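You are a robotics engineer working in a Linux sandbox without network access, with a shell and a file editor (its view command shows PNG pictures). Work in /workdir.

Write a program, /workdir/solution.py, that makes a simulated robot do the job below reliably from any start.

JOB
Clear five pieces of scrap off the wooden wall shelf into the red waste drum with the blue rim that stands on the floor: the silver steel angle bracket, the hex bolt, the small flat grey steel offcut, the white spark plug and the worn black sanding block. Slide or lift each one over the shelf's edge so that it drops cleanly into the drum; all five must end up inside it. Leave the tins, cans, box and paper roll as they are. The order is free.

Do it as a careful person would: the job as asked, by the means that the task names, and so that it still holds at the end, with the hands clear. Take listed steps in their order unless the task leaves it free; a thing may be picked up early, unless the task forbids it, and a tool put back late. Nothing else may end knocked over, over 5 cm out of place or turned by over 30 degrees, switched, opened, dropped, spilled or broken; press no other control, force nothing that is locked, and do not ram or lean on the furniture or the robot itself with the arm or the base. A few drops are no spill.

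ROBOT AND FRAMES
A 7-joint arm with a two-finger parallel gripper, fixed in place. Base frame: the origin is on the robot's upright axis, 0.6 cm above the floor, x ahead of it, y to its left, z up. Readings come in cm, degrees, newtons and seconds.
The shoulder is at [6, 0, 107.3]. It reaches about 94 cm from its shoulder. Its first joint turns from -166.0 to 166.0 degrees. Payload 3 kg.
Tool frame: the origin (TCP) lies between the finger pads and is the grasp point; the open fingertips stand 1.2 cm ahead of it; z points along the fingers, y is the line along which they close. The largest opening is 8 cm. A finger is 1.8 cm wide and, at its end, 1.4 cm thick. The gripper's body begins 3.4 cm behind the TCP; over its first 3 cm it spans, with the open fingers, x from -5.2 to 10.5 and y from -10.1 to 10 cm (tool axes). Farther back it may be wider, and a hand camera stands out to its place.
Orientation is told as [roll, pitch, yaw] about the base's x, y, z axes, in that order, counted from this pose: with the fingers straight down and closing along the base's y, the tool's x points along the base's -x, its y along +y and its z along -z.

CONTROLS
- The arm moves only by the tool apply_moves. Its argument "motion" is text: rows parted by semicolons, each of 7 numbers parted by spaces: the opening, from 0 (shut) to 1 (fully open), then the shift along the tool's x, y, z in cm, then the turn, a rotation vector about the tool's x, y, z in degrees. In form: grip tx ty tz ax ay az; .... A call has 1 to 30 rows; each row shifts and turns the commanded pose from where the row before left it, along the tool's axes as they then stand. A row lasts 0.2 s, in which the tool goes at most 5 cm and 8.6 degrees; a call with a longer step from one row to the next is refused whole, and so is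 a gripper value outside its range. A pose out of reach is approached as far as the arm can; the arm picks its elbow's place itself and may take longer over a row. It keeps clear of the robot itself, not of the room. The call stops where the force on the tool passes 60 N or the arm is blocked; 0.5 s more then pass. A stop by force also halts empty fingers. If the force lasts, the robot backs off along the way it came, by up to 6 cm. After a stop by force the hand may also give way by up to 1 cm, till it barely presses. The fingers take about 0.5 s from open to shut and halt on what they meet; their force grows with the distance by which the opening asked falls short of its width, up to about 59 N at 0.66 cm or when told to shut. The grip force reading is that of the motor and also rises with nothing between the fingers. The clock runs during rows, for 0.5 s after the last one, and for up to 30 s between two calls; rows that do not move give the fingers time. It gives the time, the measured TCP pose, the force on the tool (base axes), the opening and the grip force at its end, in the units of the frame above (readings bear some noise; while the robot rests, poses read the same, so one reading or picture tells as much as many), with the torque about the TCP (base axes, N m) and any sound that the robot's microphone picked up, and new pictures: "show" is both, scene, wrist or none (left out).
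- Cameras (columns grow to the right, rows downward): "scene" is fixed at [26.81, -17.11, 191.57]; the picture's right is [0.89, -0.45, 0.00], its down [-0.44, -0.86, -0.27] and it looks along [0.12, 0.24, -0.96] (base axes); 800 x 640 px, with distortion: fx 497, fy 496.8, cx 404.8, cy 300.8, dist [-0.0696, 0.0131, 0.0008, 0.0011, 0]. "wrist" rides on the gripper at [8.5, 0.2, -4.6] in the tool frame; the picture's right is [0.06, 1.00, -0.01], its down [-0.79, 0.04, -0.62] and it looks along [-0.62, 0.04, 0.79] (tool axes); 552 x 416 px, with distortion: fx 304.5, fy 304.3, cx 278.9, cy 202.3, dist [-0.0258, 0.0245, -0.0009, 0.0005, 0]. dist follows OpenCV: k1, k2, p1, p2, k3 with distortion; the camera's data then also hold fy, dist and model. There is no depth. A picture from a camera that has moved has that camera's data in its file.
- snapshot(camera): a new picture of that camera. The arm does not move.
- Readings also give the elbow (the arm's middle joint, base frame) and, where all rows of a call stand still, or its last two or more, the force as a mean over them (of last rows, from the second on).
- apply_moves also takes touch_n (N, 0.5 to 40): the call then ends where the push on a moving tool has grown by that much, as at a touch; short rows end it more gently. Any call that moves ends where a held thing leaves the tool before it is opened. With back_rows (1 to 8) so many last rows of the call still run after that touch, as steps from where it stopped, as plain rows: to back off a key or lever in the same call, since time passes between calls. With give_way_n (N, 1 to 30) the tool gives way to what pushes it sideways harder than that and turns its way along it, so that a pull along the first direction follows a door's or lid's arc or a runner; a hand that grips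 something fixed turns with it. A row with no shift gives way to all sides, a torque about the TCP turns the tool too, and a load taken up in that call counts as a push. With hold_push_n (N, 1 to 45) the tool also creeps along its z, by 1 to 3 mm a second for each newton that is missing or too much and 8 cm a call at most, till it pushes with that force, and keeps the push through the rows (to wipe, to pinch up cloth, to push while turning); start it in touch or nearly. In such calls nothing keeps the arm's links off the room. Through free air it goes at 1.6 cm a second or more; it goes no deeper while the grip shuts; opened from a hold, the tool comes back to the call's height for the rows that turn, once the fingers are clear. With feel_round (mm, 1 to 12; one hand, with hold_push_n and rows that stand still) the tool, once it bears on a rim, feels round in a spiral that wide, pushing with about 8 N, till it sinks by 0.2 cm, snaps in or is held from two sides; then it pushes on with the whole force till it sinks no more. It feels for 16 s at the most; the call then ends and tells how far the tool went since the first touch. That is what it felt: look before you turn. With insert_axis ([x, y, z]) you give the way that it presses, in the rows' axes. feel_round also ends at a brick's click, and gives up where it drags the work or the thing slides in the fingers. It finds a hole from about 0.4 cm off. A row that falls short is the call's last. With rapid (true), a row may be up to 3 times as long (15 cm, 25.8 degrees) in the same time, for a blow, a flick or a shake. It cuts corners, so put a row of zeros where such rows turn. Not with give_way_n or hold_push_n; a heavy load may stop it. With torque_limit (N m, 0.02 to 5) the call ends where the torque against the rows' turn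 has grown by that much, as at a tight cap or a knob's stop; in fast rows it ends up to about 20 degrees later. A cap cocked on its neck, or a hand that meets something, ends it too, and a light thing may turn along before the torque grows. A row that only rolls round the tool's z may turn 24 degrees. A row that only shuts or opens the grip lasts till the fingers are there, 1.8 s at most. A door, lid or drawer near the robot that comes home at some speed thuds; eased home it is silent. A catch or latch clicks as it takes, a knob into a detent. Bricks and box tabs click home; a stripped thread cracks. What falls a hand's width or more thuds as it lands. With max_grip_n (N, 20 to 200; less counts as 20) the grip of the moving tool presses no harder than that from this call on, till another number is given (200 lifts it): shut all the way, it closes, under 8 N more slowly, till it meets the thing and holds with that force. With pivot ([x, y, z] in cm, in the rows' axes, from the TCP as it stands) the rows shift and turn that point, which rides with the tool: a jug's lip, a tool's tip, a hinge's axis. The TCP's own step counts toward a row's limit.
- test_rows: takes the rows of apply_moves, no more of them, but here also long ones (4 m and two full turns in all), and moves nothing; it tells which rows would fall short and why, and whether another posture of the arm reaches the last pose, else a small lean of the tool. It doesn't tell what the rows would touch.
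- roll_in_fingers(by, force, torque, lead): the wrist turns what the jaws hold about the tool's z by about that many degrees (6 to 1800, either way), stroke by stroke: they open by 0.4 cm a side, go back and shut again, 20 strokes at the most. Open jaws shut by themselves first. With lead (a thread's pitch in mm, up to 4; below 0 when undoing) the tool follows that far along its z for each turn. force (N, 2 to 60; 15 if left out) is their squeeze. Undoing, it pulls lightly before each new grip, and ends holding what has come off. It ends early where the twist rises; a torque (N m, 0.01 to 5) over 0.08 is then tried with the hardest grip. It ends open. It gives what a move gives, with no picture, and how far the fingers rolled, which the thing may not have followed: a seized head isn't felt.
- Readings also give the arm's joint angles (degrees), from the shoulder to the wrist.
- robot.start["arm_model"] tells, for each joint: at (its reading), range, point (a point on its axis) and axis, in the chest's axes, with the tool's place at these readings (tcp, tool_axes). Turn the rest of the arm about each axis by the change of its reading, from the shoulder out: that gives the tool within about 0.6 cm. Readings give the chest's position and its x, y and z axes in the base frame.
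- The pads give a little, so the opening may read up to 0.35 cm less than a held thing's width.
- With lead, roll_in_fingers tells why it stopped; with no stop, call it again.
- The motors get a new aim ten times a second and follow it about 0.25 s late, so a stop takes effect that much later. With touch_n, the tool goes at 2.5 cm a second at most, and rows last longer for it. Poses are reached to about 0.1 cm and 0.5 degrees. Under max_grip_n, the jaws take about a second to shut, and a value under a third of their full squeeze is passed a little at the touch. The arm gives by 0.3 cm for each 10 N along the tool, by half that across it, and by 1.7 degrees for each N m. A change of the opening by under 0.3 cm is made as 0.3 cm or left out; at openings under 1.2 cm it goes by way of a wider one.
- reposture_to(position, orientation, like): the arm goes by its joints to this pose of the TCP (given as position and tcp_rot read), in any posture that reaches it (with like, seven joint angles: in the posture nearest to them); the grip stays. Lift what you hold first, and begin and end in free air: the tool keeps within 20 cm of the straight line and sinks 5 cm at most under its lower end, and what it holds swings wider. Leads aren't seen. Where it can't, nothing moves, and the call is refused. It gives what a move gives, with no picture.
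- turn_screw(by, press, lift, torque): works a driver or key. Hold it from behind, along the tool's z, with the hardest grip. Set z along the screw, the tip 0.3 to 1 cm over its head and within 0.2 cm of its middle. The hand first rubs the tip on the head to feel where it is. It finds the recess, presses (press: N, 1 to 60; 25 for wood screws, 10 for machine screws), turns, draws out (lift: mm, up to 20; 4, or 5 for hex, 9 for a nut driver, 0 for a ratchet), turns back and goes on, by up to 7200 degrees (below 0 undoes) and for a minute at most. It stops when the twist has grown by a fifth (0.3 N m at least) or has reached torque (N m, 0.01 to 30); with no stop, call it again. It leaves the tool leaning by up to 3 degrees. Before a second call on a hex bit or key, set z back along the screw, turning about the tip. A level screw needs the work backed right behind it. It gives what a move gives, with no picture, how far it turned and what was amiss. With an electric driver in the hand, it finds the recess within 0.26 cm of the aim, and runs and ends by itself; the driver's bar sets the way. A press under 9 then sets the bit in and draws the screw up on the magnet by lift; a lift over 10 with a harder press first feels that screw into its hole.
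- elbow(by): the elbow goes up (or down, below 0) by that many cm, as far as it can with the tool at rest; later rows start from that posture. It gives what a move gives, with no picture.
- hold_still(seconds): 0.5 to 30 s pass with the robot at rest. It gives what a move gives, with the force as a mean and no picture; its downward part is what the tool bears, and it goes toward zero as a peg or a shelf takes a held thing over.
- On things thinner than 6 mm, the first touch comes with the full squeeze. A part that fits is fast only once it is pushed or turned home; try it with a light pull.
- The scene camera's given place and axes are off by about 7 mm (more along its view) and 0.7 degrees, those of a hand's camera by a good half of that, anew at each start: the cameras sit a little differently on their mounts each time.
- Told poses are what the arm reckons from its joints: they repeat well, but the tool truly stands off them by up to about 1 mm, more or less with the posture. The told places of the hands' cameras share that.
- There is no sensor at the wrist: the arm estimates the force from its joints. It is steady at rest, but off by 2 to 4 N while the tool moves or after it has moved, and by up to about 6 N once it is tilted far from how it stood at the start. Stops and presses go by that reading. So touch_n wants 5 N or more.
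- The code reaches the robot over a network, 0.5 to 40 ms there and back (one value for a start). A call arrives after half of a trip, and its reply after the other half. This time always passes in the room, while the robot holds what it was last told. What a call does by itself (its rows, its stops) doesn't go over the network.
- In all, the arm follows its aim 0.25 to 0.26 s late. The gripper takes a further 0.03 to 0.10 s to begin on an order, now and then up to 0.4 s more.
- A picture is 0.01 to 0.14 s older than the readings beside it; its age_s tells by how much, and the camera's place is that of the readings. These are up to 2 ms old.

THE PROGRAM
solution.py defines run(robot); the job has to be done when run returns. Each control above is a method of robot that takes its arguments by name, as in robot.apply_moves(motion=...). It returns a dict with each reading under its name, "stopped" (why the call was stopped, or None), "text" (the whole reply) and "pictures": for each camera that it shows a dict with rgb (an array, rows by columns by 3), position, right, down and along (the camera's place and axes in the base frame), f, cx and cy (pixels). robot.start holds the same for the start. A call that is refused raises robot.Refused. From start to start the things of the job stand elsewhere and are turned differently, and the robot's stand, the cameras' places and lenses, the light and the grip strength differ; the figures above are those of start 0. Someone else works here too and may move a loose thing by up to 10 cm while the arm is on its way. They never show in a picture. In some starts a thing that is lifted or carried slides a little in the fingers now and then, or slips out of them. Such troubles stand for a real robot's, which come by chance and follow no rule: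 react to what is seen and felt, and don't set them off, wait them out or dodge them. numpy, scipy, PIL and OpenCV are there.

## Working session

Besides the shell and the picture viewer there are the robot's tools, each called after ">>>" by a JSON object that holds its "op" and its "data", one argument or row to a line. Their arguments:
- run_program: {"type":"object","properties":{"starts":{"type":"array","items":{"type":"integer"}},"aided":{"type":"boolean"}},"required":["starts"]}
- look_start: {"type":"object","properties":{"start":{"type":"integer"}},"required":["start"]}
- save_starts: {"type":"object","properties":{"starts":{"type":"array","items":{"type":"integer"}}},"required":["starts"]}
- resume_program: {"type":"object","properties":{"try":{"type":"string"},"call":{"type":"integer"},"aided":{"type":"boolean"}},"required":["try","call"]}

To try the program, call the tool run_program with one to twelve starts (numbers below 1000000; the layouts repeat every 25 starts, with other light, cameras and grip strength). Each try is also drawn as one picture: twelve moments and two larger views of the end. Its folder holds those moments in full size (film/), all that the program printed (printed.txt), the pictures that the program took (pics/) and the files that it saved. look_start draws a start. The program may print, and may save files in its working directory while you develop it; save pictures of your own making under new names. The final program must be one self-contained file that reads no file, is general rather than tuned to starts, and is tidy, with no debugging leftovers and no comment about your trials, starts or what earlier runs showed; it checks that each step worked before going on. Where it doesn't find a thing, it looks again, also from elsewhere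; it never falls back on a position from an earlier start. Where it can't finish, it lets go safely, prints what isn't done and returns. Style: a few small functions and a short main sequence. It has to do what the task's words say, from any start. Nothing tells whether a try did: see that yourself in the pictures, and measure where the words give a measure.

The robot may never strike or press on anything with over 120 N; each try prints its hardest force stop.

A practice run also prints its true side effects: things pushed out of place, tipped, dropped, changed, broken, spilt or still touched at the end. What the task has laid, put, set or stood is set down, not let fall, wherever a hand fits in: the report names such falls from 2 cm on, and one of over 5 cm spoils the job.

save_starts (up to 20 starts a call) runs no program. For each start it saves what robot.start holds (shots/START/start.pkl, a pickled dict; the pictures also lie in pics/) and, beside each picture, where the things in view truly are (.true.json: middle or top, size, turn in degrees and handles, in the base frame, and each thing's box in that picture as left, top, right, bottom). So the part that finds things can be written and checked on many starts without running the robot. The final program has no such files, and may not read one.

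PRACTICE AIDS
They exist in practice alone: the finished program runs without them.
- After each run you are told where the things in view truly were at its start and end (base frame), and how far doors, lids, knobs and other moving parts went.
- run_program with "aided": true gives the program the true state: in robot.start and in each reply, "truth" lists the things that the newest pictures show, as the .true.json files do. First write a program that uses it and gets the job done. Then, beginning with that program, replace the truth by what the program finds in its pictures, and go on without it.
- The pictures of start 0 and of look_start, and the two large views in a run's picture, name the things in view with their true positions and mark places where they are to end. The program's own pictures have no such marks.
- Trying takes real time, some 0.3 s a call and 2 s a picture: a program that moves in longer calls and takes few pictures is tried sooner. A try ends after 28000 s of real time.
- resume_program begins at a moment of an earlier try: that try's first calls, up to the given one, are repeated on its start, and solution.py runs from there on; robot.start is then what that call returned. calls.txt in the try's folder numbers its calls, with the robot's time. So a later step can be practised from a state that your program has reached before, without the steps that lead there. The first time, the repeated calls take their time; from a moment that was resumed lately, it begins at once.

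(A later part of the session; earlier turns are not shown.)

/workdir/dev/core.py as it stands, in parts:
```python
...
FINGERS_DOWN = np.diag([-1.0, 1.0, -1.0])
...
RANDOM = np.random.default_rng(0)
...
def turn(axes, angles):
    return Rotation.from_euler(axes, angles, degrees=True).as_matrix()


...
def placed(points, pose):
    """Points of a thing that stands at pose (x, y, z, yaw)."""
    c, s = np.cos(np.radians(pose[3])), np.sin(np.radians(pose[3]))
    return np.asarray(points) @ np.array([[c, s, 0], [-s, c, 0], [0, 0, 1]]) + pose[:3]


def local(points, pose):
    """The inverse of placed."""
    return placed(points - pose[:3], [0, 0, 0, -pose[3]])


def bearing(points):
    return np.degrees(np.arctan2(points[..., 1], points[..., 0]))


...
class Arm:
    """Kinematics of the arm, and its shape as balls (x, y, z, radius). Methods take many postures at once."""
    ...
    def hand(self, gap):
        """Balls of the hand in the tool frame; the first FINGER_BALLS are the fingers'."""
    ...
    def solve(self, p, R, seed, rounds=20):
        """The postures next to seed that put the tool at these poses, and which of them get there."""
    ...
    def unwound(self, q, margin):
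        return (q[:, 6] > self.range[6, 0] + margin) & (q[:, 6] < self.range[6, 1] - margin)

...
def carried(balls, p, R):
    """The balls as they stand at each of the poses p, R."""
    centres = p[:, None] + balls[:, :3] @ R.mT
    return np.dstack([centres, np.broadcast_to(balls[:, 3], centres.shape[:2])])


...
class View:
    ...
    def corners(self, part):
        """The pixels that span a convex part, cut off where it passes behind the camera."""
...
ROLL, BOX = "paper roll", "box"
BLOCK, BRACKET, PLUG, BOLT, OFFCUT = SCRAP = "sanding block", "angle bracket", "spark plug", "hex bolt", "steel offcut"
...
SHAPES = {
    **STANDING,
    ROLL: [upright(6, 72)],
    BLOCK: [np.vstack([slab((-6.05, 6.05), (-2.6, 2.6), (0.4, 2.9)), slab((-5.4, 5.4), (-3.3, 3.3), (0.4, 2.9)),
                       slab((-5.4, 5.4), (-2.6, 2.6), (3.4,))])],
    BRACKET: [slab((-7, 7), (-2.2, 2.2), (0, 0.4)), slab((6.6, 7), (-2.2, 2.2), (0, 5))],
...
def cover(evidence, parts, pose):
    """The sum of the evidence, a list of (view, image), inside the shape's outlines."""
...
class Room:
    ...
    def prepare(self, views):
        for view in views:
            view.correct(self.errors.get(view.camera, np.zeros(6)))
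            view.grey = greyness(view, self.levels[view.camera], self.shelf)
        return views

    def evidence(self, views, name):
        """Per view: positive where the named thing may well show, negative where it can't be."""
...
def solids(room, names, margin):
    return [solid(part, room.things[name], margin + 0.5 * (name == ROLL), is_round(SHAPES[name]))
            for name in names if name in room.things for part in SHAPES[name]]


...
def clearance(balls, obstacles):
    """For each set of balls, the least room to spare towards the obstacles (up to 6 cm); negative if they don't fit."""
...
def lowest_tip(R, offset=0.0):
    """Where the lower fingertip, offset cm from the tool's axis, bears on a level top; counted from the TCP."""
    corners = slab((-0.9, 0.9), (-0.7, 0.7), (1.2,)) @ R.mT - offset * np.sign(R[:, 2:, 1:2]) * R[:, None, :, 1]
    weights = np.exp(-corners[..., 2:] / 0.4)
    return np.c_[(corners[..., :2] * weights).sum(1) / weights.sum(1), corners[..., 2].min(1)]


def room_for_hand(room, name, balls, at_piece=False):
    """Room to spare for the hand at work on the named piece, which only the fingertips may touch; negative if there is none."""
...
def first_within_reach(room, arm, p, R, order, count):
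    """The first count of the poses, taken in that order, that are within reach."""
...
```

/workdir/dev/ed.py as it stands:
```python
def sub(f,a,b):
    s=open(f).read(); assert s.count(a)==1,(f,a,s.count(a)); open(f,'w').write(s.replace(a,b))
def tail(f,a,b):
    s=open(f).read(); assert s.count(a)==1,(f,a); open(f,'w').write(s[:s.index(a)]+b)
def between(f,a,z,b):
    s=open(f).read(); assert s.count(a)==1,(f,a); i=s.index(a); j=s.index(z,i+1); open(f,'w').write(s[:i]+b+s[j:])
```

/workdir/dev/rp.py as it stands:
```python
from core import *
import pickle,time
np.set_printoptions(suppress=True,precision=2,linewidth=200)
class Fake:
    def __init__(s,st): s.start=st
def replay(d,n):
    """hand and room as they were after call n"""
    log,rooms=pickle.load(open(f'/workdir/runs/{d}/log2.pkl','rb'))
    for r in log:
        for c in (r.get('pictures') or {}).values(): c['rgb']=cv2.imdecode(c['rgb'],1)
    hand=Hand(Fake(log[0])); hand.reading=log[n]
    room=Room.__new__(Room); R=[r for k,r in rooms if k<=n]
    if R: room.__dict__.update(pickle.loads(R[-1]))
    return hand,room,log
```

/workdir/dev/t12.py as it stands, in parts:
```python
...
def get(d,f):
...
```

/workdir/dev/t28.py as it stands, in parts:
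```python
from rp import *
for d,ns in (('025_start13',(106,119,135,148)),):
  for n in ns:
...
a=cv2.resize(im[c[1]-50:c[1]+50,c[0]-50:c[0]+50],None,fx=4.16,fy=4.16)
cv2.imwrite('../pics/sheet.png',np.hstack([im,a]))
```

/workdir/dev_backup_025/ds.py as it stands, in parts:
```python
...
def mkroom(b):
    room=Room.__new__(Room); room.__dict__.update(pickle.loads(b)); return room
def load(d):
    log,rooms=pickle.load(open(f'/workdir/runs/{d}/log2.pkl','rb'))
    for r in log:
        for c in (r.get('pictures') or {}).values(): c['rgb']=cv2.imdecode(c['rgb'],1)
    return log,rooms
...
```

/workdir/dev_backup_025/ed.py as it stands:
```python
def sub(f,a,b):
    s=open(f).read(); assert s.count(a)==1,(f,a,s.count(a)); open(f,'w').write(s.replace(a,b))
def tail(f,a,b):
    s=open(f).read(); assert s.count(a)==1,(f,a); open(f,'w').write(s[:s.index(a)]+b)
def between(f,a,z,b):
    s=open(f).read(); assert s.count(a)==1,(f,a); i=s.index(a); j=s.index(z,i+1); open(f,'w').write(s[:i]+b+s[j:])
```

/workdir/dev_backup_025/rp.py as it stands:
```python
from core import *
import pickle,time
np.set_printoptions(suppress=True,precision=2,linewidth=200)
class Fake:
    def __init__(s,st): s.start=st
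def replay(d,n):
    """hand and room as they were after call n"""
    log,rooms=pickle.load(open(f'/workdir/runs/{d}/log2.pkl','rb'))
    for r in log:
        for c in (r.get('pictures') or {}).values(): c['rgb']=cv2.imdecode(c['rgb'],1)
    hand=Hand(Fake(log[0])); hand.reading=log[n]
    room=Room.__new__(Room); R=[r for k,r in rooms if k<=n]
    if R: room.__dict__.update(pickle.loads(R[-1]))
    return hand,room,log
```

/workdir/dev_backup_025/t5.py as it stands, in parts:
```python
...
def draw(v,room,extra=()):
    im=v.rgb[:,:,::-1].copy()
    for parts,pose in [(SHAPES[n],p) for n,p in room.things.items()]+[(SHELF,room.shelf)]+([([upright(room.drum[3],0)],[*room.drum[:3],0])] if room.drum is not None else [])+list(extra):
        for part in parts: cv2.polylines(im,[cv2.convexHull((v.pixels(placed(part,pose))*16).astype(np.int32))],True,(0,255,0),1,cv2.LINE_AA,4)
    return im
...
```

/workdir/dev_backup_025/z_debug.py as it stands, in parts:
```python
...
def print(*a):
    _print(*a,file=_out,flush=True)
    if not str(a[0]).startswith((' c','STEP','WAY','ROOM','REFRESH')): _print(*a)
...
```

>>> {"op": "run_program", "data": {
  "starts": [43,38,28,31,34,25],
  "aided": true
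}}

```text
start 43: the program ran to its end; ended at 335 s after 146 calls; force stops 0; side effects: none; picture: runs/027_start43/film.png
truly, at the start (base frame, cm): steel bracket middle [58.7, 21.8, 93.5], turned -132.0 degrees; waste drum middle [47.2, 0.2, 27.3], turned -75.0 degrees; hex bolt middle [66.7, 19.3, 91.9], turned -52.0 degrees; steel offcut middle [73.1, 23.3, 91.2], turned -150.0 degrees; spark plug middle [50.5, 31.4, 91.8], turned -50.0 degrees; sanding block middle [39.5, 70.8, 92.7], turned 117.0 degrees; zinc spray can middle [43.9, 58.9, 101.0], turned -53.0 degrees; seam sealer tin middle [47.8, 43.3, 98.0], turned -90.0 degrees; combination spanner middle [49.9, 72.9, 128.0], turned -141.0 degrees; combination spanner middle [46.3, 77.1, 128.4], turned 132.0 degrees; combination spanner middle [53.5, 68.7, 127.5], turned -138.0 degrees; combination spanner middle [42.8, 81.3, 128.9], turned -50.0 degrees; combination spanner middle [57.0, 64.5, 127.0], turned 41.0 degrees; stone chip tin middle [26.3, 83.4, 94.5], turned -49.0 degrees; combination spanner middle [39.2, 85.5, 129.4], turned -154.0 degrees
truly, at the end (base frame, cm): steel bracket middle [51.0, 5.4, 2.3], turned -151.0 degrees; waste drum middle [47.2, 0.2, 27.3], turned -75.0 degrees; hex bolt middle [40.9, -8.6, 0.7], turned -63.0 degrees; steel offcut middle [40.7, -14.3, -0.1], turned 167.0 degrees; spark plug middle [59.3, 2.8, 0.7], turned 35.0 degrees; sanding block middle [55.5, -10.5, 1.5], turned 39.0 degrees; primer can middle [80.7, 26.8, 101.0], turned -53.0 degrees; abrasive discs box middle [72.0, 36.1, 104.5], turned -34.0 degrees; seam sealer tin middle [47.8, 43.3, 98.0], turned -90.0 degrees; cavity wax can middle [62.9, 44.3, 101.0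], turned -84.0 degrees

start 38: the program ran to its end; ended at 299 s after 123 calls; force stops 0; side effects: none; picture: runs/027_start38/film.png
truly, at the start (base frame, cm): steel bracket middle [90.9, 0.7, 95.2], turned 84.0 degrees; waste drum middle [40.9, -18.8, 31.1], turned -68.0 degrees; hex bolt middle [71.1, 15.8, 93.6], turned -38.0 degrees; steel offcut middle [89.5, 19.4, 92.9], turned -110.0 degrees; spark plug middle [55.2, 30.2, 93.5], turned -48.0 degrees; sanding block middle [34.2, 60.7, 94.4], turned -147.0 degrees; seam sealer tin middle [57.3, 44.5, 99.7], turned -63.0 degrees; zinc spray can middle [51.9, 60.6, 102.7], turned -71.0 degrees; combination spanner middle [61.0, 63.4, 128.7], turned 42.0 degrees; combination spanner middle [57.3, 67.5, 129.2], turned -137.0 degrees
truly, at the end (base frame, cm): steel bracket middle [46.4, -8.4, 4.1], turned -36.0 degrees; waste drum middle [40.9, -18.8, 31.1], turned -68.0 degrees; hex bolt middle [32.2, -9.5, 2.5], turned -50.0 degrees; steel offcut middle [89.5, 19.4, 92.9], turned -110.0 degrees; spark plug middle [36.8, -6.9, 2.4], turned 147.0 degrees; sanding block middle [41.4, -22.9, 3.3], turned 126.0 degrees
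Not done: not known to be in the drum: steel offcut

start 28: the program ran to its end; ended at 343 s after 149 calls; force stops 0; side effects: steel bracket was dropped, not set down; picture: runs/027_start28/film.png
truly, at the start (base frame, cm): steel bracket middle [73.5, -40.7, 94.6], turned -7.0 degrees; waste drum middle [26.4, -43.5, 29.0], turned -60.0 degrees; hex bolt middle [61.8, -29.0, 92.9], turned -79.0 degrees; steel offcut middle [73.1, -33.6, 92.2], turned -41.0 degrees; spark plug middle [67.3, -8.5, 92.9], turned -87.0 degrees; sanding block middle [80.6, 31.5, 93.8], turned -169.0 degrees
truly, at the end (base frame, cm): steel bracket middle [24.4, -46.3, 3.4], turned -120.0 degrees; waste drum middle [26.4, -43.5, 29.0], turned -60.0 degrees; hex bolt middle [19.2, -33.8, 1.7], turned 130.0 degrees; steel offcut middle [14.4, -38.2, 1.0], turned -21.0 degrees; spark plug middle [30.1, -36.0, 1.7], turned -112.0 degrees; sanding block middle [23.1, -40.6, 3.0], turned -174.0 degrees
! c72 stopped: the held thing left the tool; the commanded pose is now the measured one

start 31: the program ran to its end; ended at 323 s after 139 calls; force stops 0; side effects: none; picture: runs/027_start31/film.png
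truly, at the start (base frame, cm): steel bracket middle [70.3, 20.7, 94.5], turned 41.0 degrees; waste drum middle [47.2, -1.0, 27.4], turned -180.0 degrees; hex bolt middle [55.7, 21.0, 92.8], turned -49.0 degrees; steel offcut middle [54.8, 14.8, 92.1], turned -32.0 degrees; spark plug middle [40.0, 32.6, 92.8], turned -45.0 degrees; sanding block middle [24.2, 71.0, 93.7], turned 55.0 degrees; abrasive discs box middle [59.5, 38.0, 105.5], turned -59.0 degrees; seam sealer tin middle [42.2, 49.7, 99.0], turned -5.0 degrees; cavity wax can middle [57.1, 50.8, 102.0], turned -26.0 degrees; primer can middle [71.8, 34.1, 102.0], turned -35.0 degrees; zinc spray can middle [30.2, 61.4, 102.0], turned -14.0 degrees; combination spanner middle [43.5, 66.2, 128.0], turned 46.0 degrees; masking paper roll middle [83.4, 17.9, 128.0], turned 3.0 degrees; masking tape roll middle [64.5, 44.0, 152.0], turned -44.0 degrees; combination spanner middle [39.6, 70.0, 128.4], turned -133.0 degrees
truly, at the end (base frame, cm): steel bracket middle [44.4, 2.3, 3.4], turned 74.0 degrees; waste drum middle [47.2, -1.0, 27.4], turned -180.0 degrees; hex bolt middle [46.5, -11.0, 1.5], turned -87.0 degrees; spark plug middle [52.3, 9.9, 1.5], turned -109.0 degrees; sanding block middle [44.4, -2.2, 3.2], turned -56.0 degrees; abrasive discs box middle [59.5, 38.0, 105.5], turned -59.0 degrees; primer can middle [71.8, 34.1, 102.0], turned -35.0 degrees; masking paper roll middle [83.4, 17.9, 128.0], turned 3.0 degrees
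! c121 stopped in row 3: the held thing left the tool; the commanded pose is now the measured one

start 34: the program ran to its end; ended at 371 s after 156 calls; force stops 0; side effects: none; picture: runs/027_start34/film.png
truly, at the start (base frame, cm): steel bracket middle [74.6, 23.0, 94.3], turned 10.0 degrees; waste drum middle [50.9, -10.0, 27.8], turned 104.0 degrees; hex bolt middle [62.5, 25.1, 92.6], turned -32.0 degrees; steel offcut middle [59.1, 35.8, 91.9], turned -161.0 degrees; spark plug middle [46.0, 36.7, 92.6], turned -48.0 degrees; sanding block middle [31.4, 71.8, 93.5], turned 55.0 degrees; primer can middle [72.2, 33.7, 101.8], turned -61.0 degrees
truly, at the end (base frame, cm): steel bracket middle [53.2, -6.0, 3.1], turned -13.0 degrees; waste drum middle [50.9, -10.0, 27.8], turned 104.0 degrees; hex bolt middle [49.5, 5.9, 1.4], turned -75.0 degrees; steel offcut middle [42.0, -16.6, 0.7], turned 101.0 degrees; spark plug middle [40.5, -13.5, 1.3], turned 98.0 degrees; sanding block middle [49.8, 1.0, 3.2], turned 148.0 degrees; primer can middle [72.2, 33.7, 101.8], turned -61.0 degrees

start 25: the program ran to its end; ended at 334 s after 134 calls; force stops 0; side effects: none; picture: runs/027_start25/film.png
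truly, at the start (base frame, cm): steel bracket middle [83.0, 1.1, 93.9], turned -20.0 degrees; waste drum middle [45.8, -32.0, 28.7], turned 24.0 degrees; hex bolt middle [68.5, 13.7, 92.3], turned -35.0 degrees; steel offcut middle [62.4, 16.9, 91.5], turned 36.0 degrees; spark plug middle [56.5, 31.3, 92.2], turned -37.0 degrees; sanding block middle [25.9, 50.4, 93.1], turned -89.0 degrees
truly, at the end (base frame, cm): steel bracket middle [40.5, -27.4, 2.4], turned -80.0 degrees; waste drum middle [45.8, -32.0, 28.7], turned 24.0 degrees; hex bolt middle [50.7, -46.5, 1.1], turned 120.0 degrees; spark plug middle [46.7, -29.4, 1.0], turned 89.0 degrees; sanding block middle [46.9, -21.5, 2.2], turned 130.0 degrees
```

```bash
cd /workdir/runs; awk '/ c62 /,/ c76 /' 027_start28/debug.txt | cut -c1-220; echo; awk '/ c112 /,/ c123 /' 027_start31/debug.txt | cut -c1-220; grep "ROOM\|STEP" 027_start38/debug.txt | cut -c1-450; grep -c thud 027_*/debug.txt
```

```text
 c62 t158.9 rows3  [108.69  10.84   6.95] F [0.7, -1.1, -0.3] gap 6.2 0.1  
 c63 t159.8 rows2 {'show': 'both'} [108.69  10.84   6.96] F [0.7, -1.0, -0.2] gap 6.2 0.1  
REFRESH t0.2 ['steel offcut gone', 'angle bracket d=[-0.02  0.01  0.17] agree 0.98 err [ 0.07 -0.08]']
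STEP t0.1 take angle bracket cost 3.0 at [-4.4  0.   1.4] z [0.06 0.35] cam -100 gap 6.2 spare 2.7 
WAY t1.1 [(109, 11, 2), (108, 11, 5), (107, 2, 8), (114, -24, 3), (110, -29, -16)] spare 0.6 hazard 22 of 61 cm
 c64 t162.3 rows1 {'touch_n': 10} [108.68  10.85   6.95] F [0.6, -0.8, -0.1] gap 6.2 0.0  
 c65 t164.8 rows10 {'touch_n': 10} [108.76  10.86   2.44] F [1.8, -0.3, 1.6] gap 6.2 0.1  
 c66 t166.3 rows5 {'touch_n': 10} [108.97  12.83   1.99] F [0.9, -1.0, -0.1] gap 6.2 0.1  
 c67 t168.3 rows12 {'touch_n': 6} [109.07  12.76   1.53] F [1.3, 0.1, 1.9] gap 6.2 0.1 stopped in row 8: TOUCH 
 c68 t171.3 rows9  [109.07  12.76   1.53] F [0.8, 0.3, 0.6] gap 4.32 61.6  
 c69 t172.4 rows3  [108.64  10.85   2.53] F [2.0, -0.6, -3.9] gap 4.33 62.1  
 c70 t174.0 rows1 reposture_to [107.97  11.42   4.85] F [0.8, -0.7, -0.6] gap 4.34 62.8  
 c71 t175.2 rows1 reposture_to [107.32   2.33   8.38] F [2.1, -1.2, -2.3] gap 4.34 62.9  
! c72 stopped: the held thing left the tool; the commanded pose is now the measured one
 c72 t176.6 rows1 reposture_to [114.07 -23.65   2.48] F [1.1, 0.4, -0.5] gap 0.0 49.1 the held thing left the tool [('heard', 'thud')]
 c73 t178.1 rows3  [114.06 -23.66   2.48] F [1.0, 0.3, -0.5] gap 6.17 0.0  
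STEP t5.0 drag spark plug cost 4.2 at [4.9 2.7 2.9] z [0.02 0.  ] cam -139 gap 8.0 spare 2.7 SHIFT [ 8.66 -5.  ]
WAY t0.2 [(114, -24, 2), (81, 8, 8)] spare 2.7 
 c74 t187.2 rows1 reposture_to [80.53  7.74  8.4 ] F [0.9, -1.0, -0.1] gap 6.17 0.0  
 c75 t188.3 rows3  [80.53  7.74  8.4 ] F [0.8, -0.9, 0.1] gap 7.97 0.0  
 c76 t189.2 rows2 {'show': 'both'} [80.53  7.74  8.4 ] F [0.8, -1.1, 0.0] gap 7.97 0.0  

 c112 t264.7 rows1 reposture_to [50.8   6.01 35.95] F [0.3, -1.8, -0.8] gap 6.19 0.2  
 c113 t266.0 rows1 reposture_to [35.66  6.76 21.03] F [1.8, -0.5, -0.5] gap 6.19 0.0  
 c114 t267.4 rows1 reposture_to [27.95 11.94 15.89] F [1.3, 0.7, -0.6] gap 6.19 0.1  
 c115 t269.1 rows1 reposture_to [37.87 23.79  8.28] F [3.0, -0.7, -2.0] gap 6.19 0.0  
 c116 t271.2 rows3  [37.91 23.91  8.28] F [2.4, -0.8, -1.9] gap 7.99 0.1  
 c117 t272.2 rows2 {'show': 'both'} [37.9  23.91  8.3 ] F [2.4, -0.7, -2.0] gap 7.99 0.1  
REFRESH t0.2 ['sanding block d=[-0.    0.08 -0.24] agree 1.00 err [-0.15  0.06]', 'angle bracket gone']
STEP t2.8 take sanding block cost 4.8 at [ 4.4 -0.   2.8] z [0.15 0.13] cam -87 gap 8.0 spare 1.1 
WAY t2.5 [(38, 24, 5), (34, 21, 14), (33, 14, 17), (45, 9, 17), (65, 13, 21), (69, 14, 22), (85, 9, 12), (106, -6, 10), (114, -18, -8), (111, -15, -20)] spare 1.1 hazard 38 of 135 cm
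 c118 t279.1 rows1 {'touch_n': 10} [37.9  23.91  8.29] F [2.3, -0.3, -1.5] gap 7.99 0.2  
 c119 t280.8 rows6 {'touch_n': 10} [38.34 24.3   5.43] F [1.8, 0.0, -0.7] gap 7.99 0.1  
 c120 t282.5 rows6 {'touch_n': 10} [38.29 24.58  2.75] F [1.2, -0.9, -0.3] gap 7.99 0.0  
! c121 stopped in row 3: the held thing left the tool; the commanded pose is now the measured one
 c121 t283.7 rows8  [38.29 24.59  2.78] F [2.2, -1.3, -0.3] gap 7.03 11.5 stopped in row 3: the held thing left the tool 
 c122 t285.4 rows3  [38.3  24.33  5.4 ] F [1.5, -0.1, -1.6] gap 6.07 55.8  
 c123 t286.3 rows1 reposture_to [34.38 21.27 13.92] F [2.6, 0.5, -2.3] gap 6.07 55.2  
ROOM t48 [  0.94  85.27  92.7  -48.37] drum (array([103.99, -39.19, -29.78]), np.float64(17.7)) {'box': (85.4, 17.9), 'big tin': (67.9, 15.0), 'can 1': (99.1, 19.4), 'small tin': (20.7, 18.0), 'can 2': (52.4, 21.6), 'can 3': (80.4, 27.9), 'paper roll': (120.7, 25.2), 'sanding block': (40.6, 8.3), 'angle bracket': (122.9, 10.8), 'spark plug': (77.2, 3.9), 'hex bolt': (98.5, 6.2), 'steel offcut': (107.9, 22.2)}
STEP t0.2 take sanding block cost 0.2 at [0.  0.  1.8] z [0. 0.] cam -99 gap 8.0 spare 6.0 
STEP t0.2 take sanding block cost 0.2 at [0.  0.  1.8] z [0. 0.] cam -99 gap 8.0 spare 6.0 
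STEP t0.1 take spark plug cost 0.7 at [1.1 0.  1.4] z [0.03 0.36] cam -95 gap 3.6 spare 2.5 
STEP t0.1 take spark plug cost 0.7 at [ 1.1 -0.   1.4] z [0.03 0.36] cam -95 gap 3.6 spare 2.5 
STEP t0.1 take hex bolt cost 1.8 at [-0.5 -0.   1.2] z [0. 0.] cam -150 gap 3.7 spare 2.1 
STEP t0.1 take hex bolt cost 2.0 at [-0.5  0.   1.3] z [0.11 0.06] cam -153 gap 3.7 spare 1.9 
STEP t4.3 drag angle bracket cost 3.4 at [-1.6 -0.4  1.8] z [0.12 0.23] cam -114 gap 0.0 spare 4.6 SHIFT [-3.86 -4.6 ]
STEP t4.6 drag angle bracket cost 3.4 at [-1.6 -0.4  1.8] z [0.13 0.25] cam -112 gap 0.0 spare 4.9 SHIFT [-3.86 -4.6 ]
STEP t0.1 take angle bracket cost 0.7 at [ 1.  -0.   1.3] z [-0.08  0.1 ] cam -51 gap 6.2 spare 4.0 
STEP t0.1 take angle bracket cost 0.7 at [1.  0.  1.3] z [-0.08  0.1 ] cam -51 gap 6.2 spare 3.9 
STEP t2.2 drag steel offcut cost 15.4 at [ 2.6 -5.   2.4] z [-0.51  0.61] cam 116 gap 8.0 spare 0.1 SHIFT [  0. -15.]
STEP none t2.3
027_start25/debug.txt:5
027_start28/debug.txt:5
027_start31/debug.txt:5
027_start34/debug.txt:5
027_start38/debug.txt:4
027_start43/debug.txt:5
```

```bash
cd /workdir/dev && cat > t27.py <<'E'
from syn import *
import core
arm=hand.arm; name=OFFCUT
room=copy.deepcopy(L[13])
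for n in room.pieces:
    if n!=name: del room.things[n]
P0=Arm.postures
for lim in (38,22):
    def postures(self,p,R):
        seed = np.tile([0.0, 0, 0, 110, 0, 70, 0], (len(p), 1))
        seed[:, 0] = bearing(p - self.points[0])
        seed[:, 6] = seed[:, 0] - bearing(np.c_[R[:, 1, 1] - R[:, 0, 0], -R[:, 1, 0] - R[:, 0, 1]])
        q, there = self.solve(p, R, seed)
        q[:, 6] = (q[:, 6] - self.range[6, 0]) % 360 + self.range[6, 0]
        return q, there & self.unwound(q, 13) & (q[:, 3] > lim)
    Arm.postures=postures
    for s in [(0,0,.3),(1.2,0,.3)]:
      for gap in (0,8):
       for y0 in (0,90,180,270):
        A=RANDOM.uniform([-55,-45,y0],[55,70,y0+90],(8000,3)); spot=placed(s,room.things[name])
        for sp in (6,3,2,1,0):
            R=turn('xyz',A)@FINGERS_DOWN; p=spot-lowest_tip(R,gap/2+.7)
            spare=room_for_hand(room,name,carried(arm.hand(gap),p,R),True); top=spare.max(); k=first_within_reach(room,arm,p,R,np.argsort(-spare),150)
            if sp: A=np.vstack([A[k]]+[A[k]+RANDOM.normal(0,sp,(len(k),3)) for _ in range(5)])
        i=k[0]; B=carried(arm.hand(gap),p[i:i+1],R[i:i+1])[0]; o=[]
        for n in ('can 1',ROLL,BOX):
            c=clearance(B[:,None],solids(room,[n],0))
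            if c.min()<spare[i]+.5: o.append((n,arm.hand(gap)[c.argmin()].round(1).tolist()))
        if spare[i]>-.5: print(lim,s,gap,'any %.1f'%top,'reachable %.1f'%spare[i],A[i]-[0,0,room.shelf[3]],'q4',arm.postures(p[i:i+1],R[i:i+1])[0][0,3].round(),o)
E
python t27.py
cat > t30.py <<'E'
import glob,re,collections
C=collections.Counter()
for f in sorted(glob.glob('../runs/0[2-9]*/debug.txt')):
    if f<'../runs/023': continue
    L=open(f).read().split('\n'); step=None
    for i,l in enumerate(L):
        if l.startswith('STEP'): step=l
        if 'hazard' in l and 'bracket' in step: C[re.sub(r'.* at ','',step).split(']')[0]]+=1
        if l.startswith(' c') and 'left the tool' in l:
            print(f.split('/')[2],step[10:])
            for k in L[i-4:i+1]:
                if k.startswith(' c'): print('    ',k[:130])
print(C)
E
python t30.py
```

```text
023_start12 take spark plug cost 1.3 at [-1.   0.   1.4] z [0.03 0.36] cam 85 gap 2.9 spare 2.8 
      c60 t138.8 rows6 {'touch_n': 10} [76.99  2.86  1.95] F [-1.0, 0.8, -0.9] gap 2.9 0.1  
      c61 t141.1 rows12 {'touch_n': 6} [76.98  2.78  1.35] F [-2.4, -1.3, 2.0] gap 2.94 0.2 stopped in row 9: TOUCH 
      c62 t142.4 rows3  [76.99  2.77  1.35] F [-1.7, -0.8, 1.0] gap 1.02 42.2  
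      c63 t143.8 rows4  [76.8   0.63  3.71] F [-1.3, 1.1, -0.6] gap 0.0 30.9 stopped in row 4: the held thing left the tool 
024_start12 take angle bracket cost 0.5 at [ 6.8 -0.   3.8] z [0. 0.] cam -34 gap 2.2 spare 6.0 
      c32 t77.8 rows5 {'touch_n': 10} [118.82   3.54   7.02] F [-2.0, 0.2, 0.9] gap 2.24 0.2  
      c33 t79.8 rows7 {'touch_n': 10} [118.8    3.51   3.74] F [-0.8, -0.7, 1.0] gap 2.24 0.0  
      c34 t81.1 rows3  [118.8    3.51   3.75] F [-1.0, -0.6, 0.7] gap 0.49 42.7  
      c35 t82.5 rows4  [118.8    3.56   7.03] F [-1.3, -0.6, -1.6] gap 0.0 30.1 stopped in row 4: the held thing left the tool 
025_start11 take angle bracket cost 0.6 at [ 1.  -0.   1.2] z [0. 0.] cam -167 gap 6.2 spare 5.6 
      c58 t133.8 rows1 reposture_to [123.74 -43.56 -20.38] F [-0.3, -0.2, -2.5] gap 4.35 48.9  
      c59 t135.5 rows2 {'show': 'both'} [123.71 -43.49 -20.47] F [0.3, -0.6, -2.2] gap 4.35 48.9  
      c60 t144.9 rows30 {'touch_n': 12} [121.03 -42.72 -42.33] F [0.0, -0.2, 0.7] gap 0.0 33.1 stopped in row 22: the held thing left t
025_start7 take hex bolt cost 0.5 at [-0.5 -0.   1.2] z [0. 0.] cam 175 gap 3.0 spare 2.0 
      c30 t79.5 rows6 {'touch_n': 10} [97.58  5.66  1.72] F [1.3, 0.6, 1.7] gap 2.99 0.1  
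      c31 t81.8 rows12 {'touch_n': 6} [97.61  5.67  1.16] F [0.2, -0.4, 2.8] gap 2.97 0.0 stopped in row 9: TOUCH 
      c32 t83.1 rows3  [97.61  5.67  1.17] F [0.5, -0.4, 2.5] gap 1.04 25.7  
      c33 t84.3 rows4  [97.6   5.68  4.28] F [-0.3, -0.4, 1.4] gap 0.0 19.6 stopped in row 4: the held thing left the tool 
026_start21 take spark plug cost 1.4 at [ 3.2 -0.   1.4] z [-0.02  0.24] cam -84 gap 3.0 spare 2.9 
      c97 t213.1 rows6 {'touch_n': 10} [77.37  8.95  1.9 ] F [-1.0, -0.6, 0.2] gap 2.98 0.1  
      c98 t215.5 rows12 {'touch_n': 6} [77.4   8.96  1.46] F [-0.4, -0.4, -0.2] gap 2.98 0.0 stopped in row 10: TOUCH 
      c99 t216.8 rows3  [77.4   8.96  1.48] F [-0.2, -0.3, -0.1] gap 1.2 45.1  
      c100 t218.0 rows3  [77.53  7.12  3.69] F [-0.6, -1.3, -0.1] gap 0.0 34.4 stopped in row 3: the held thing left the tool 
026_start23 take steel offcut cost 0.0 at [-0.3  0.   1.2] z [0. 0.] cam -118 gap 3.8 spare 5.2 
      c32 t80.0 rows11 {'touch_n': 6} [111.24   6.33   1.26] F [-2.6, 0.0, 2.0] gap 3.78 0.0 stopped in row 7: TOUCH 
      c33 t81.3 rows3  [111.24   6.33   1.27] F [-2.3, 0.1, 1.6] gap 1.71 24.1  
      c34 t82.3 rows2  [111.32   6.27   2.28] F [-0.9, -0.5, -2.4] gap 1.71 23.8  
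      c35 t83.5 rows1 reposture_to [112.43   6.58   5.97] F [-0.3, -0.2, -0.2] gap 0.0 19.0 the held thing left the tool 
027_start28 take angle bracket cost 3.0 at [-4.4  0.   1.4] z [0.06 0.35] cam -100 gap 6.2 spare 2.7 
      c69 t172.4 rows3  [108.64  10.85   2.53] F [2.0, -0.6, -3.9] gap 4.33 62.1  
      c70 t174.0 rows1 reposture_to [107.97  11.42   4.85] F [0.8, -0.7, -0.6] gap 4.34 62.8  
      c71 t175.2 rows1 reposture_to [107.32   2.33   8.38] F [2.1, -1.2, -2.3] gap 4.34 62.9  
      c72 t176.6 rows1 reposture_to [114.07 -23.65   2.48] F [1.1, 0.4, -0.5] gap 0.0 49.1 the held thing left the tool [('heard', 'thu
027_start31 take sanding block cost 4.8 at [ 4.4 -0.   2.8] z [0.15 0.13] cam -87 gap 8.0 spare 1.1 
      c118 t279.1 rows1 {'touch_n': 10} [37.9  23.91  8.29] F [2.3, -0.3, -1.5] gap 7.99 0.2  
      c119 t280.8 rows6 {'touch_n': 10} [38.34 24.3   5.43] F [1.8, 0.0, -0.7] gap 7.99 0.1  
      c120 t282.5 rows6 {'touch_n': 10} [38.29 24.58  2.75] F [1.2, -0.9, -0.3] gap 7.99 0.0  
      c121 t283.7 rows8  [38.29 24.59  2.78] F [2.2, -1.3, -0.3] gap 7.03 11.5 stopped in row 3: the held thing left the tool 
Counter({'[ 6.8 -0.   3.8': 5, '[ 6.8 -0.   4.1': 3, '[1.  0.  1.3': 3, '[-4.3 -0.   1.4': 2, '[1.  0.  1.2': 2, '[6.8 0.  4.1': 2, '[ 6.8 -0.   3.9': 2, '[ 1.1 -0.   1.4': 2, '[6.8 0.1 4.1': 1, '[1.3 0.  1.4': 1, '[6.8 0.4 3.9': 1, '[6.7 0.4 3.9': 1, '[ 1.3 -0.   1.4': 1, '[-2.7 -0.   1.4': 1, '[ 1.  -0.   1.2': 1, '[6.8 0.  3.9': 1, '[6.8 0.1 4. ': 1, '[ 6.8 -0.1  4.1': 1, '[6.8 0.  3.8': 1, '[ 3.1 -0.   1.4': 1, '[ 1.  -0.   1.3': 1, '[6.7 0.  3.4': 1, '[-4.4  0.   1.4': 1, '[-0.9  0.   1.4': 1})Traceback (most recent call last):
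  File "/workdir/dev/t27.py", line 23, in <module>
    spare=room_for_hand(room,name,carried(arm.hand(gap),p,R),True); top=spare.max(); k=first_within_reach(room,arm,p,R,np.argsort(-spare),150)
  File "/workdir/dev/core.py", line 810, in room_for_hand
    fits = clearance(balls, solids(room, set(room.pieces) - {name}, 0.3)) > 0
           ~~~~~~~~~^^^^^^^^^^^^^^^^^^^^^^^^^^^^^^^^^^^^^^^^^^^^^^^^^^^^^
  File "/workdir/dev/core.py", line 631, in clearance
    bounds = slab(*[((axis - size).min(), (axis + size).max()) for axis in (px, py, pz)])
                     ~~~~~~~~~~~~~~~~~^^
    return umr_minimum(a, axis, None, out, keepdims, initial, where)
ValueError: zero-size array to reduction operation minimum which has no identity
```

```bash
cd /workdir/dev && python - <<'E'
from ed import *
sub('t27.py',"            if sp: A=","            if not len(k): break\n            if sp: A=")
sub('t27.py',"        i=k[0];","        if not len(k): continue\n        i=k[0];")
E
python t27.py
```

```text
(no output)
```

```bash
cd /workdir/dev && sed -i 's/if spare\[i\]>-.5: print/if spare[i]>-1.5: print/' t27.py && python t27.py; grep ROOM ../runs/02[45]_start13/debug.txt | cut -c1-500;  python - <<'E'
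from rp import *
hand,room,log=replay('025_start13',106)
T={t['name']:t for r in log[:100] for t in r.get('truth') or []}
for n in ('primer can','masking paper roll','steel offcut'): print(n,local(np.array(T[n]['centre']),room.shelf))
print({n:local(p[:3],room.shelf)[:2] for n,p in room.things.items()})
E
```

```text
../runs/024_start13/debug.txt:ROOM t46 [  1.08  85.26  92.69 -48.38] drum (array([103.8 , -39.12, -29.92]), np.float64(17.7)) {'box': (85.1, 17.7), 'big tin': (67.6, 14.9), 'can 1': (98.9, 19.4), 'small tin': (20.3, 17.9), 'can 2': (52.0, 21.6), 'can 3': (77.9, 29.8), 'paper roll': (121.0, 26.2), 'sanding block': (40.2, 8.4), 'angle bracket': (122.8, 10.7), 'spark plug': (77.0, 3.7), 'hex bolt': (98.3, 6.1), 'steel offcut': (107.7, 22.3)}
../runs/025_start13/debug.txt:ROOM t56 [  1.04  85.28  92.72 -48.38] drum (array([103.84, -39.19, -30.02]), np.float64(17.7)) {'box': (85.1, 17.7), 'big tin': (67.7, 15.0), 'can 1': (99.0, 19.5), 'can 2': (52.1, 21.6), 'small tin': (20.4, 18.0), 'can 3': (77.8, 29.8), 'paper roll': (121.0, 26.2), 'sanding block': (40.2, 8.4), 'angle bracket': (122.9, 10.7), 'spark plug': (77.1, 3.7), 'hex bolt': (98.3, 6.1), 'steel offcut': (107.7, 22.3)}
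primer can [98.96 19.57  9.98]
masking paper roll [121.67  26.01  35.98]
steel offcut [108.    22.37   0.18]
{'box': array([85.13, 17.73]), 'big tin': array([67.66, 14.97]), 'can 1': array([98.97, 19.47]), 'can 2': array([52.1 , 21.58]), 'small tin': array([20.38, 17.96]), 'can 3': array([77.83, 29.8 ]), 'paper roll': array([121.05,  26.19]), 'steel offcut': array([107.95,  22.58])}
```

```bash
cd /workdir/dev && sed -i 's/^room=copy.deepcopy(L\[13\])/room=copy.deepcopy(L[13]); room.surveyed=True/; s/spare\[i\]>-1.5/spare[i]>-.6/' t27.py && (python t27.py > o1.txt & python - <<'E'
from ds import *
for f in sorted(glob.glob('/workdir/runs/02[4-7]*/log2.pkl')):
    log,rooms=pickle.load(open(f,'rb')); room=mkroom(rooms[-1][1])
    T={t['name']:t for r in log for t in r.get('truth') or []}
    if 'masking paper roll' in T: print(f.split('/')[3],(local(room.things[ROLL][:3],room.shelf)-local(np.array(T['masking paper roll']['centre']),room.shelf))[:2],end='; ')
E
wait); echo; cat o1.txt
```

```text
024_start0 [-0.25  0.24]; 024_start1 [-0.08 -0.04]; 024_start10 [-0.07 -0.13]; 024_start12 [-0.38 -0.28]; 024_start13 [-0.59  0.19]; 024_start14 [-0.09 -0.07]; 024_start6 [-0.04 -0.03]; 024_start9 [-0.31  0.33]; 025_start11 [-0.02  0.14]; 025_start13 [-0.62  0.18]; 025_start15 [0.22 0.28]; 025_start16 [ 0.09 -0.15]; 025_start17 [-0.48 -0.25]; 025_start2 [ 0.01 -0.39]; 025_start4 [0.1  0.73]; 025_start7 [0.05 0.66]; 026_start15 [0.37 0.36]; 026_start16 [-0.01 -0.13]; 026_start17 [-0.49 -0.29]; 026_start18 [-0.13 -0.35]; 026_start19 [-0.26 -0.6 ]; 026_start2 [ 0.07 -0.35]; 026_start20 [-0.28 -0.23]; 026_start21 [0.04 0.36]; 026_start22 [ 0.26 -0.05]; 026_start23 [ 0.2  -0.14]; 026_start24 [-0.28 -0.38]; 027_start25 [-0.09 -0.49]; 027_start28 [-0.06 -0.14]; 027_start31 [-0.22 -0.12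]; 027_start34 [-0.32 -0.33]; 027_start38 [-1.02 -0.9 ]; 027_start43 [-0.18 -0.4 ]; 
38 (0, 0, 0.3) 8 any -0.4 reachable -0.4 [ -7.3  53.  307.1] q4 56.0 [('can 1', [0.4, -4.7, 0.6, 0.7]), ('paper roll', [1.1, 9.2, -8.4, 1.1])]
38 (0, 0, 0.3) 8 any -0.1 reachable -0.2 [ 44.8 -10.7 404.8] q4 40.0 [('can 1', [9.9, 0.4, -5.9, 2.6])]
38 (1.2, 0, 0.3) 8 any -0.1 reachable -0.1 [  3.3 -25.9 131.4] q4 50.0 [('can 1', [-3.6, 0.0, -6.0, 2.4]), ('paper roll', [1.1, -9.2, -10.4, 1.1])]
38 (1.2, 0, 0.3) 8 any -0.3 reachable -0.3 [-45.1  -4.3 149.6] q4 70.0 [('can 1', [0.0, 0.0, -14.0, 5.0])]
38 (1.2, 0, 0.3) 8 any 0.2 reachable 0.2 [-10.4  52.9 300.7] q4 62.0 [('can 1', [0.4, -4.7, 0.6, 0.7]), ('paper roll', [1.1, 9.2, -6.4, 1.1])]
38 (1.2, 0, 0.3) 8 any 0.5 reachable 0.5 [ 45.   -8.3 402.4] q4 43.0 [('can 1', [1.1, 9.2, -6.4, 1.1])]
22 (0, 0, 0.3) 8 any -0.1 reachable -0.2 [ 42.6 -10.7  46.2] q4 36.0 [('can 1', [0.0, 7.6, -8.0, 2.5])]
22 (0, 0, 0.3) 8 any -0.4 reachable -0.4 [ -7.4  52.  307. ] q4 55.0 [('can 1', [0.4, -4.7, 0.6, 0.7]), ('paper roll', [1.1, 9.2, -8.4, 1.1])]
22 (0, 0, 0.3) 8 any -0.2 reachable -0.2 [ 44.1 -10.7 405.5] q4 38.0 [('can 1', [1.1, 9.2, -8.4, 1.1])]
22 (1.2, 0, 0.3) 8 any 0.2 reachable 0.2 [41.8 -8.9 43.2] q4 42.0 [('can 1', [1.1, 9.2, -8.4, 1.1])]
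22 (1.2, 0, 0.3) 8 any -0.3 reachable -0.3 [-45.1  -5.5 147.1] q4 70.0 [('can 1', [0.0, 0.0, -14.0, 5.0]), ('paper roll', [1.1, -9.2, -4.4, 1.1])]
22 (1.2, 0, 0.3) 8 any 0.2 reachable 0.2 [ -9.8  54.1 300.8] q4 63.0 [('can 1', [0.4, -4.7, 0.6, 0.7]), ('paper roll', [1.1, 9.2, -6.4, 1.1])]
22 (1.2, 0, 0.3) 8 any 0.5 reachable 0.5 [ 45.3  -5.8 402.3] q4 34.0 [('can 1', [9.9, 0.4, -5.9, 2.6])]
```

```bash
cd /workdir/dev && cat > t31.py <<'E'
from t12 import *
d=sys.argv[1]; hand,views,T=get(d,f'../runs/{d}/log2.pkl'); _,room,log=replay(d,30); room.prepare(views); I=[]
for v,e in room.evidence(views,ROLL):
    c=cover([(v,e)],SHAPES[ROLL],room.things[ROLL]); print(v.camera,round(c))
    if v.camera=='wrist' and c>500:
        a=draw(v,room); b=cv2.cvtColor((e*127+128).astype(np.uint8),cv2.COLOR_GRAY2BGR)
        cv2.polylines(b,[cv2.convexHull((v.corners(placed(SHAPES[ROLL][0],room.things[ROLL]))*16).astype(np.int32))],True,(0,255,0),1,cv2.LINE_AA,4); I.append(np.vstack([a,b]))
cv2.imwrite('../pics/sheet.png',cv2.resize(np.hstack(I),None,fx=.7,fy=.7,interpolation=cv2.INTER_AREA))
E
python t31.py 027_start38
```

```text
scene 7648
wrist 1382
wrist 397
scene 7630
wrist 0
wrist 0
scene 7653
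wrist 0
wrist 9206
scene 7692
wrist 561
```

View /workdir/pics/sheet.png

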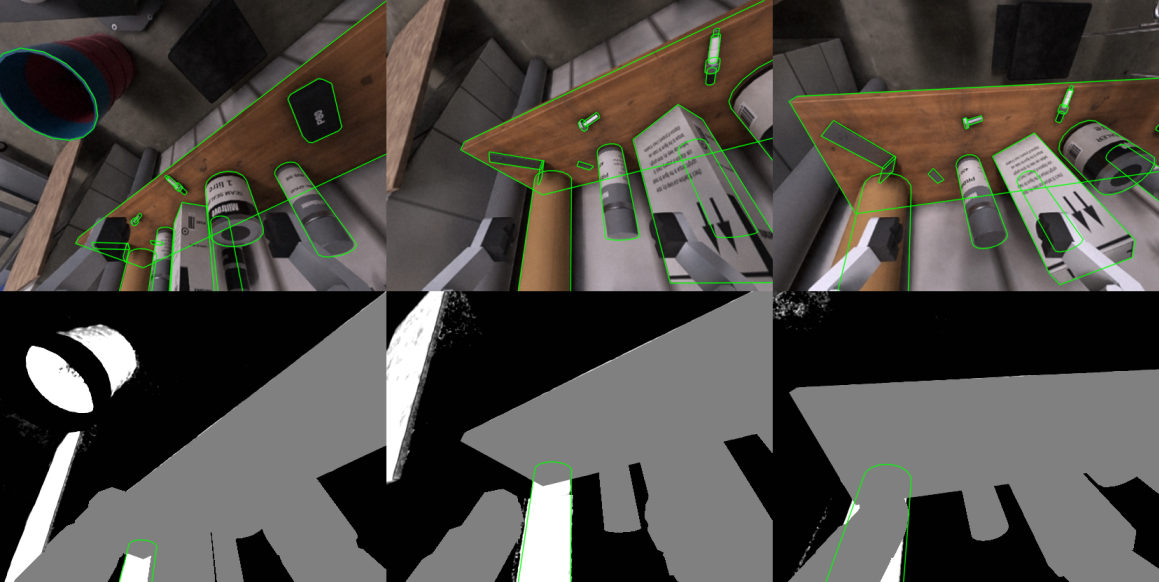

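```bash
cd /workdir/dev; cat mk.sh; wc -l *.py
```

```text
cd /workdir/dev; cat [a-h]_*.py > core.py
if [ "$1" = final ]; then cp core.py ../solution.py; else cat core.py z_debug.py > ../solution.py; fi
    62 a_base.py
    97 b_arm.py
   165 c_view.py
  1253 core.py
     7 crops.py
   260 d_things.py
    13 drops.py
    25 ds.py
   184 e_route.py
     6 ed.py
    15 ev.py
   185 f_plan.py
   147 g_hand.py
   153 h_main.py
    16 hand.py
    14 held.py
    13 lay.py
    14 rp.py
    11 sheet.py
    27 shelf0.py
    44 syn.py
     9 t1.py
     9 t10.py
    14 t11.py
    33 t12.py
    24 t13.py
    20 t14.py
    19 t15.py
    18 t16.py
    22 t17.py
     4 t18.py
    14 t19.py
    11 t2.py
    31 t20.py
    16 t21.py
    28 t22.py
    13 t23.py
    11 t24.py
     9 t25.py
     5 t26.py
    31 t27.py
    12 t28.py
    11 t29.py
    18 t3.py
    13 t30.py
     8 t31.py
    15 t4.py
    26 t5.py
     7 t6.py
    20 t7.py
     9 t8.py
    12 t9.py
    16 u.py
    35 x_survey.py
    81 z_debug.py
  3335 total
```

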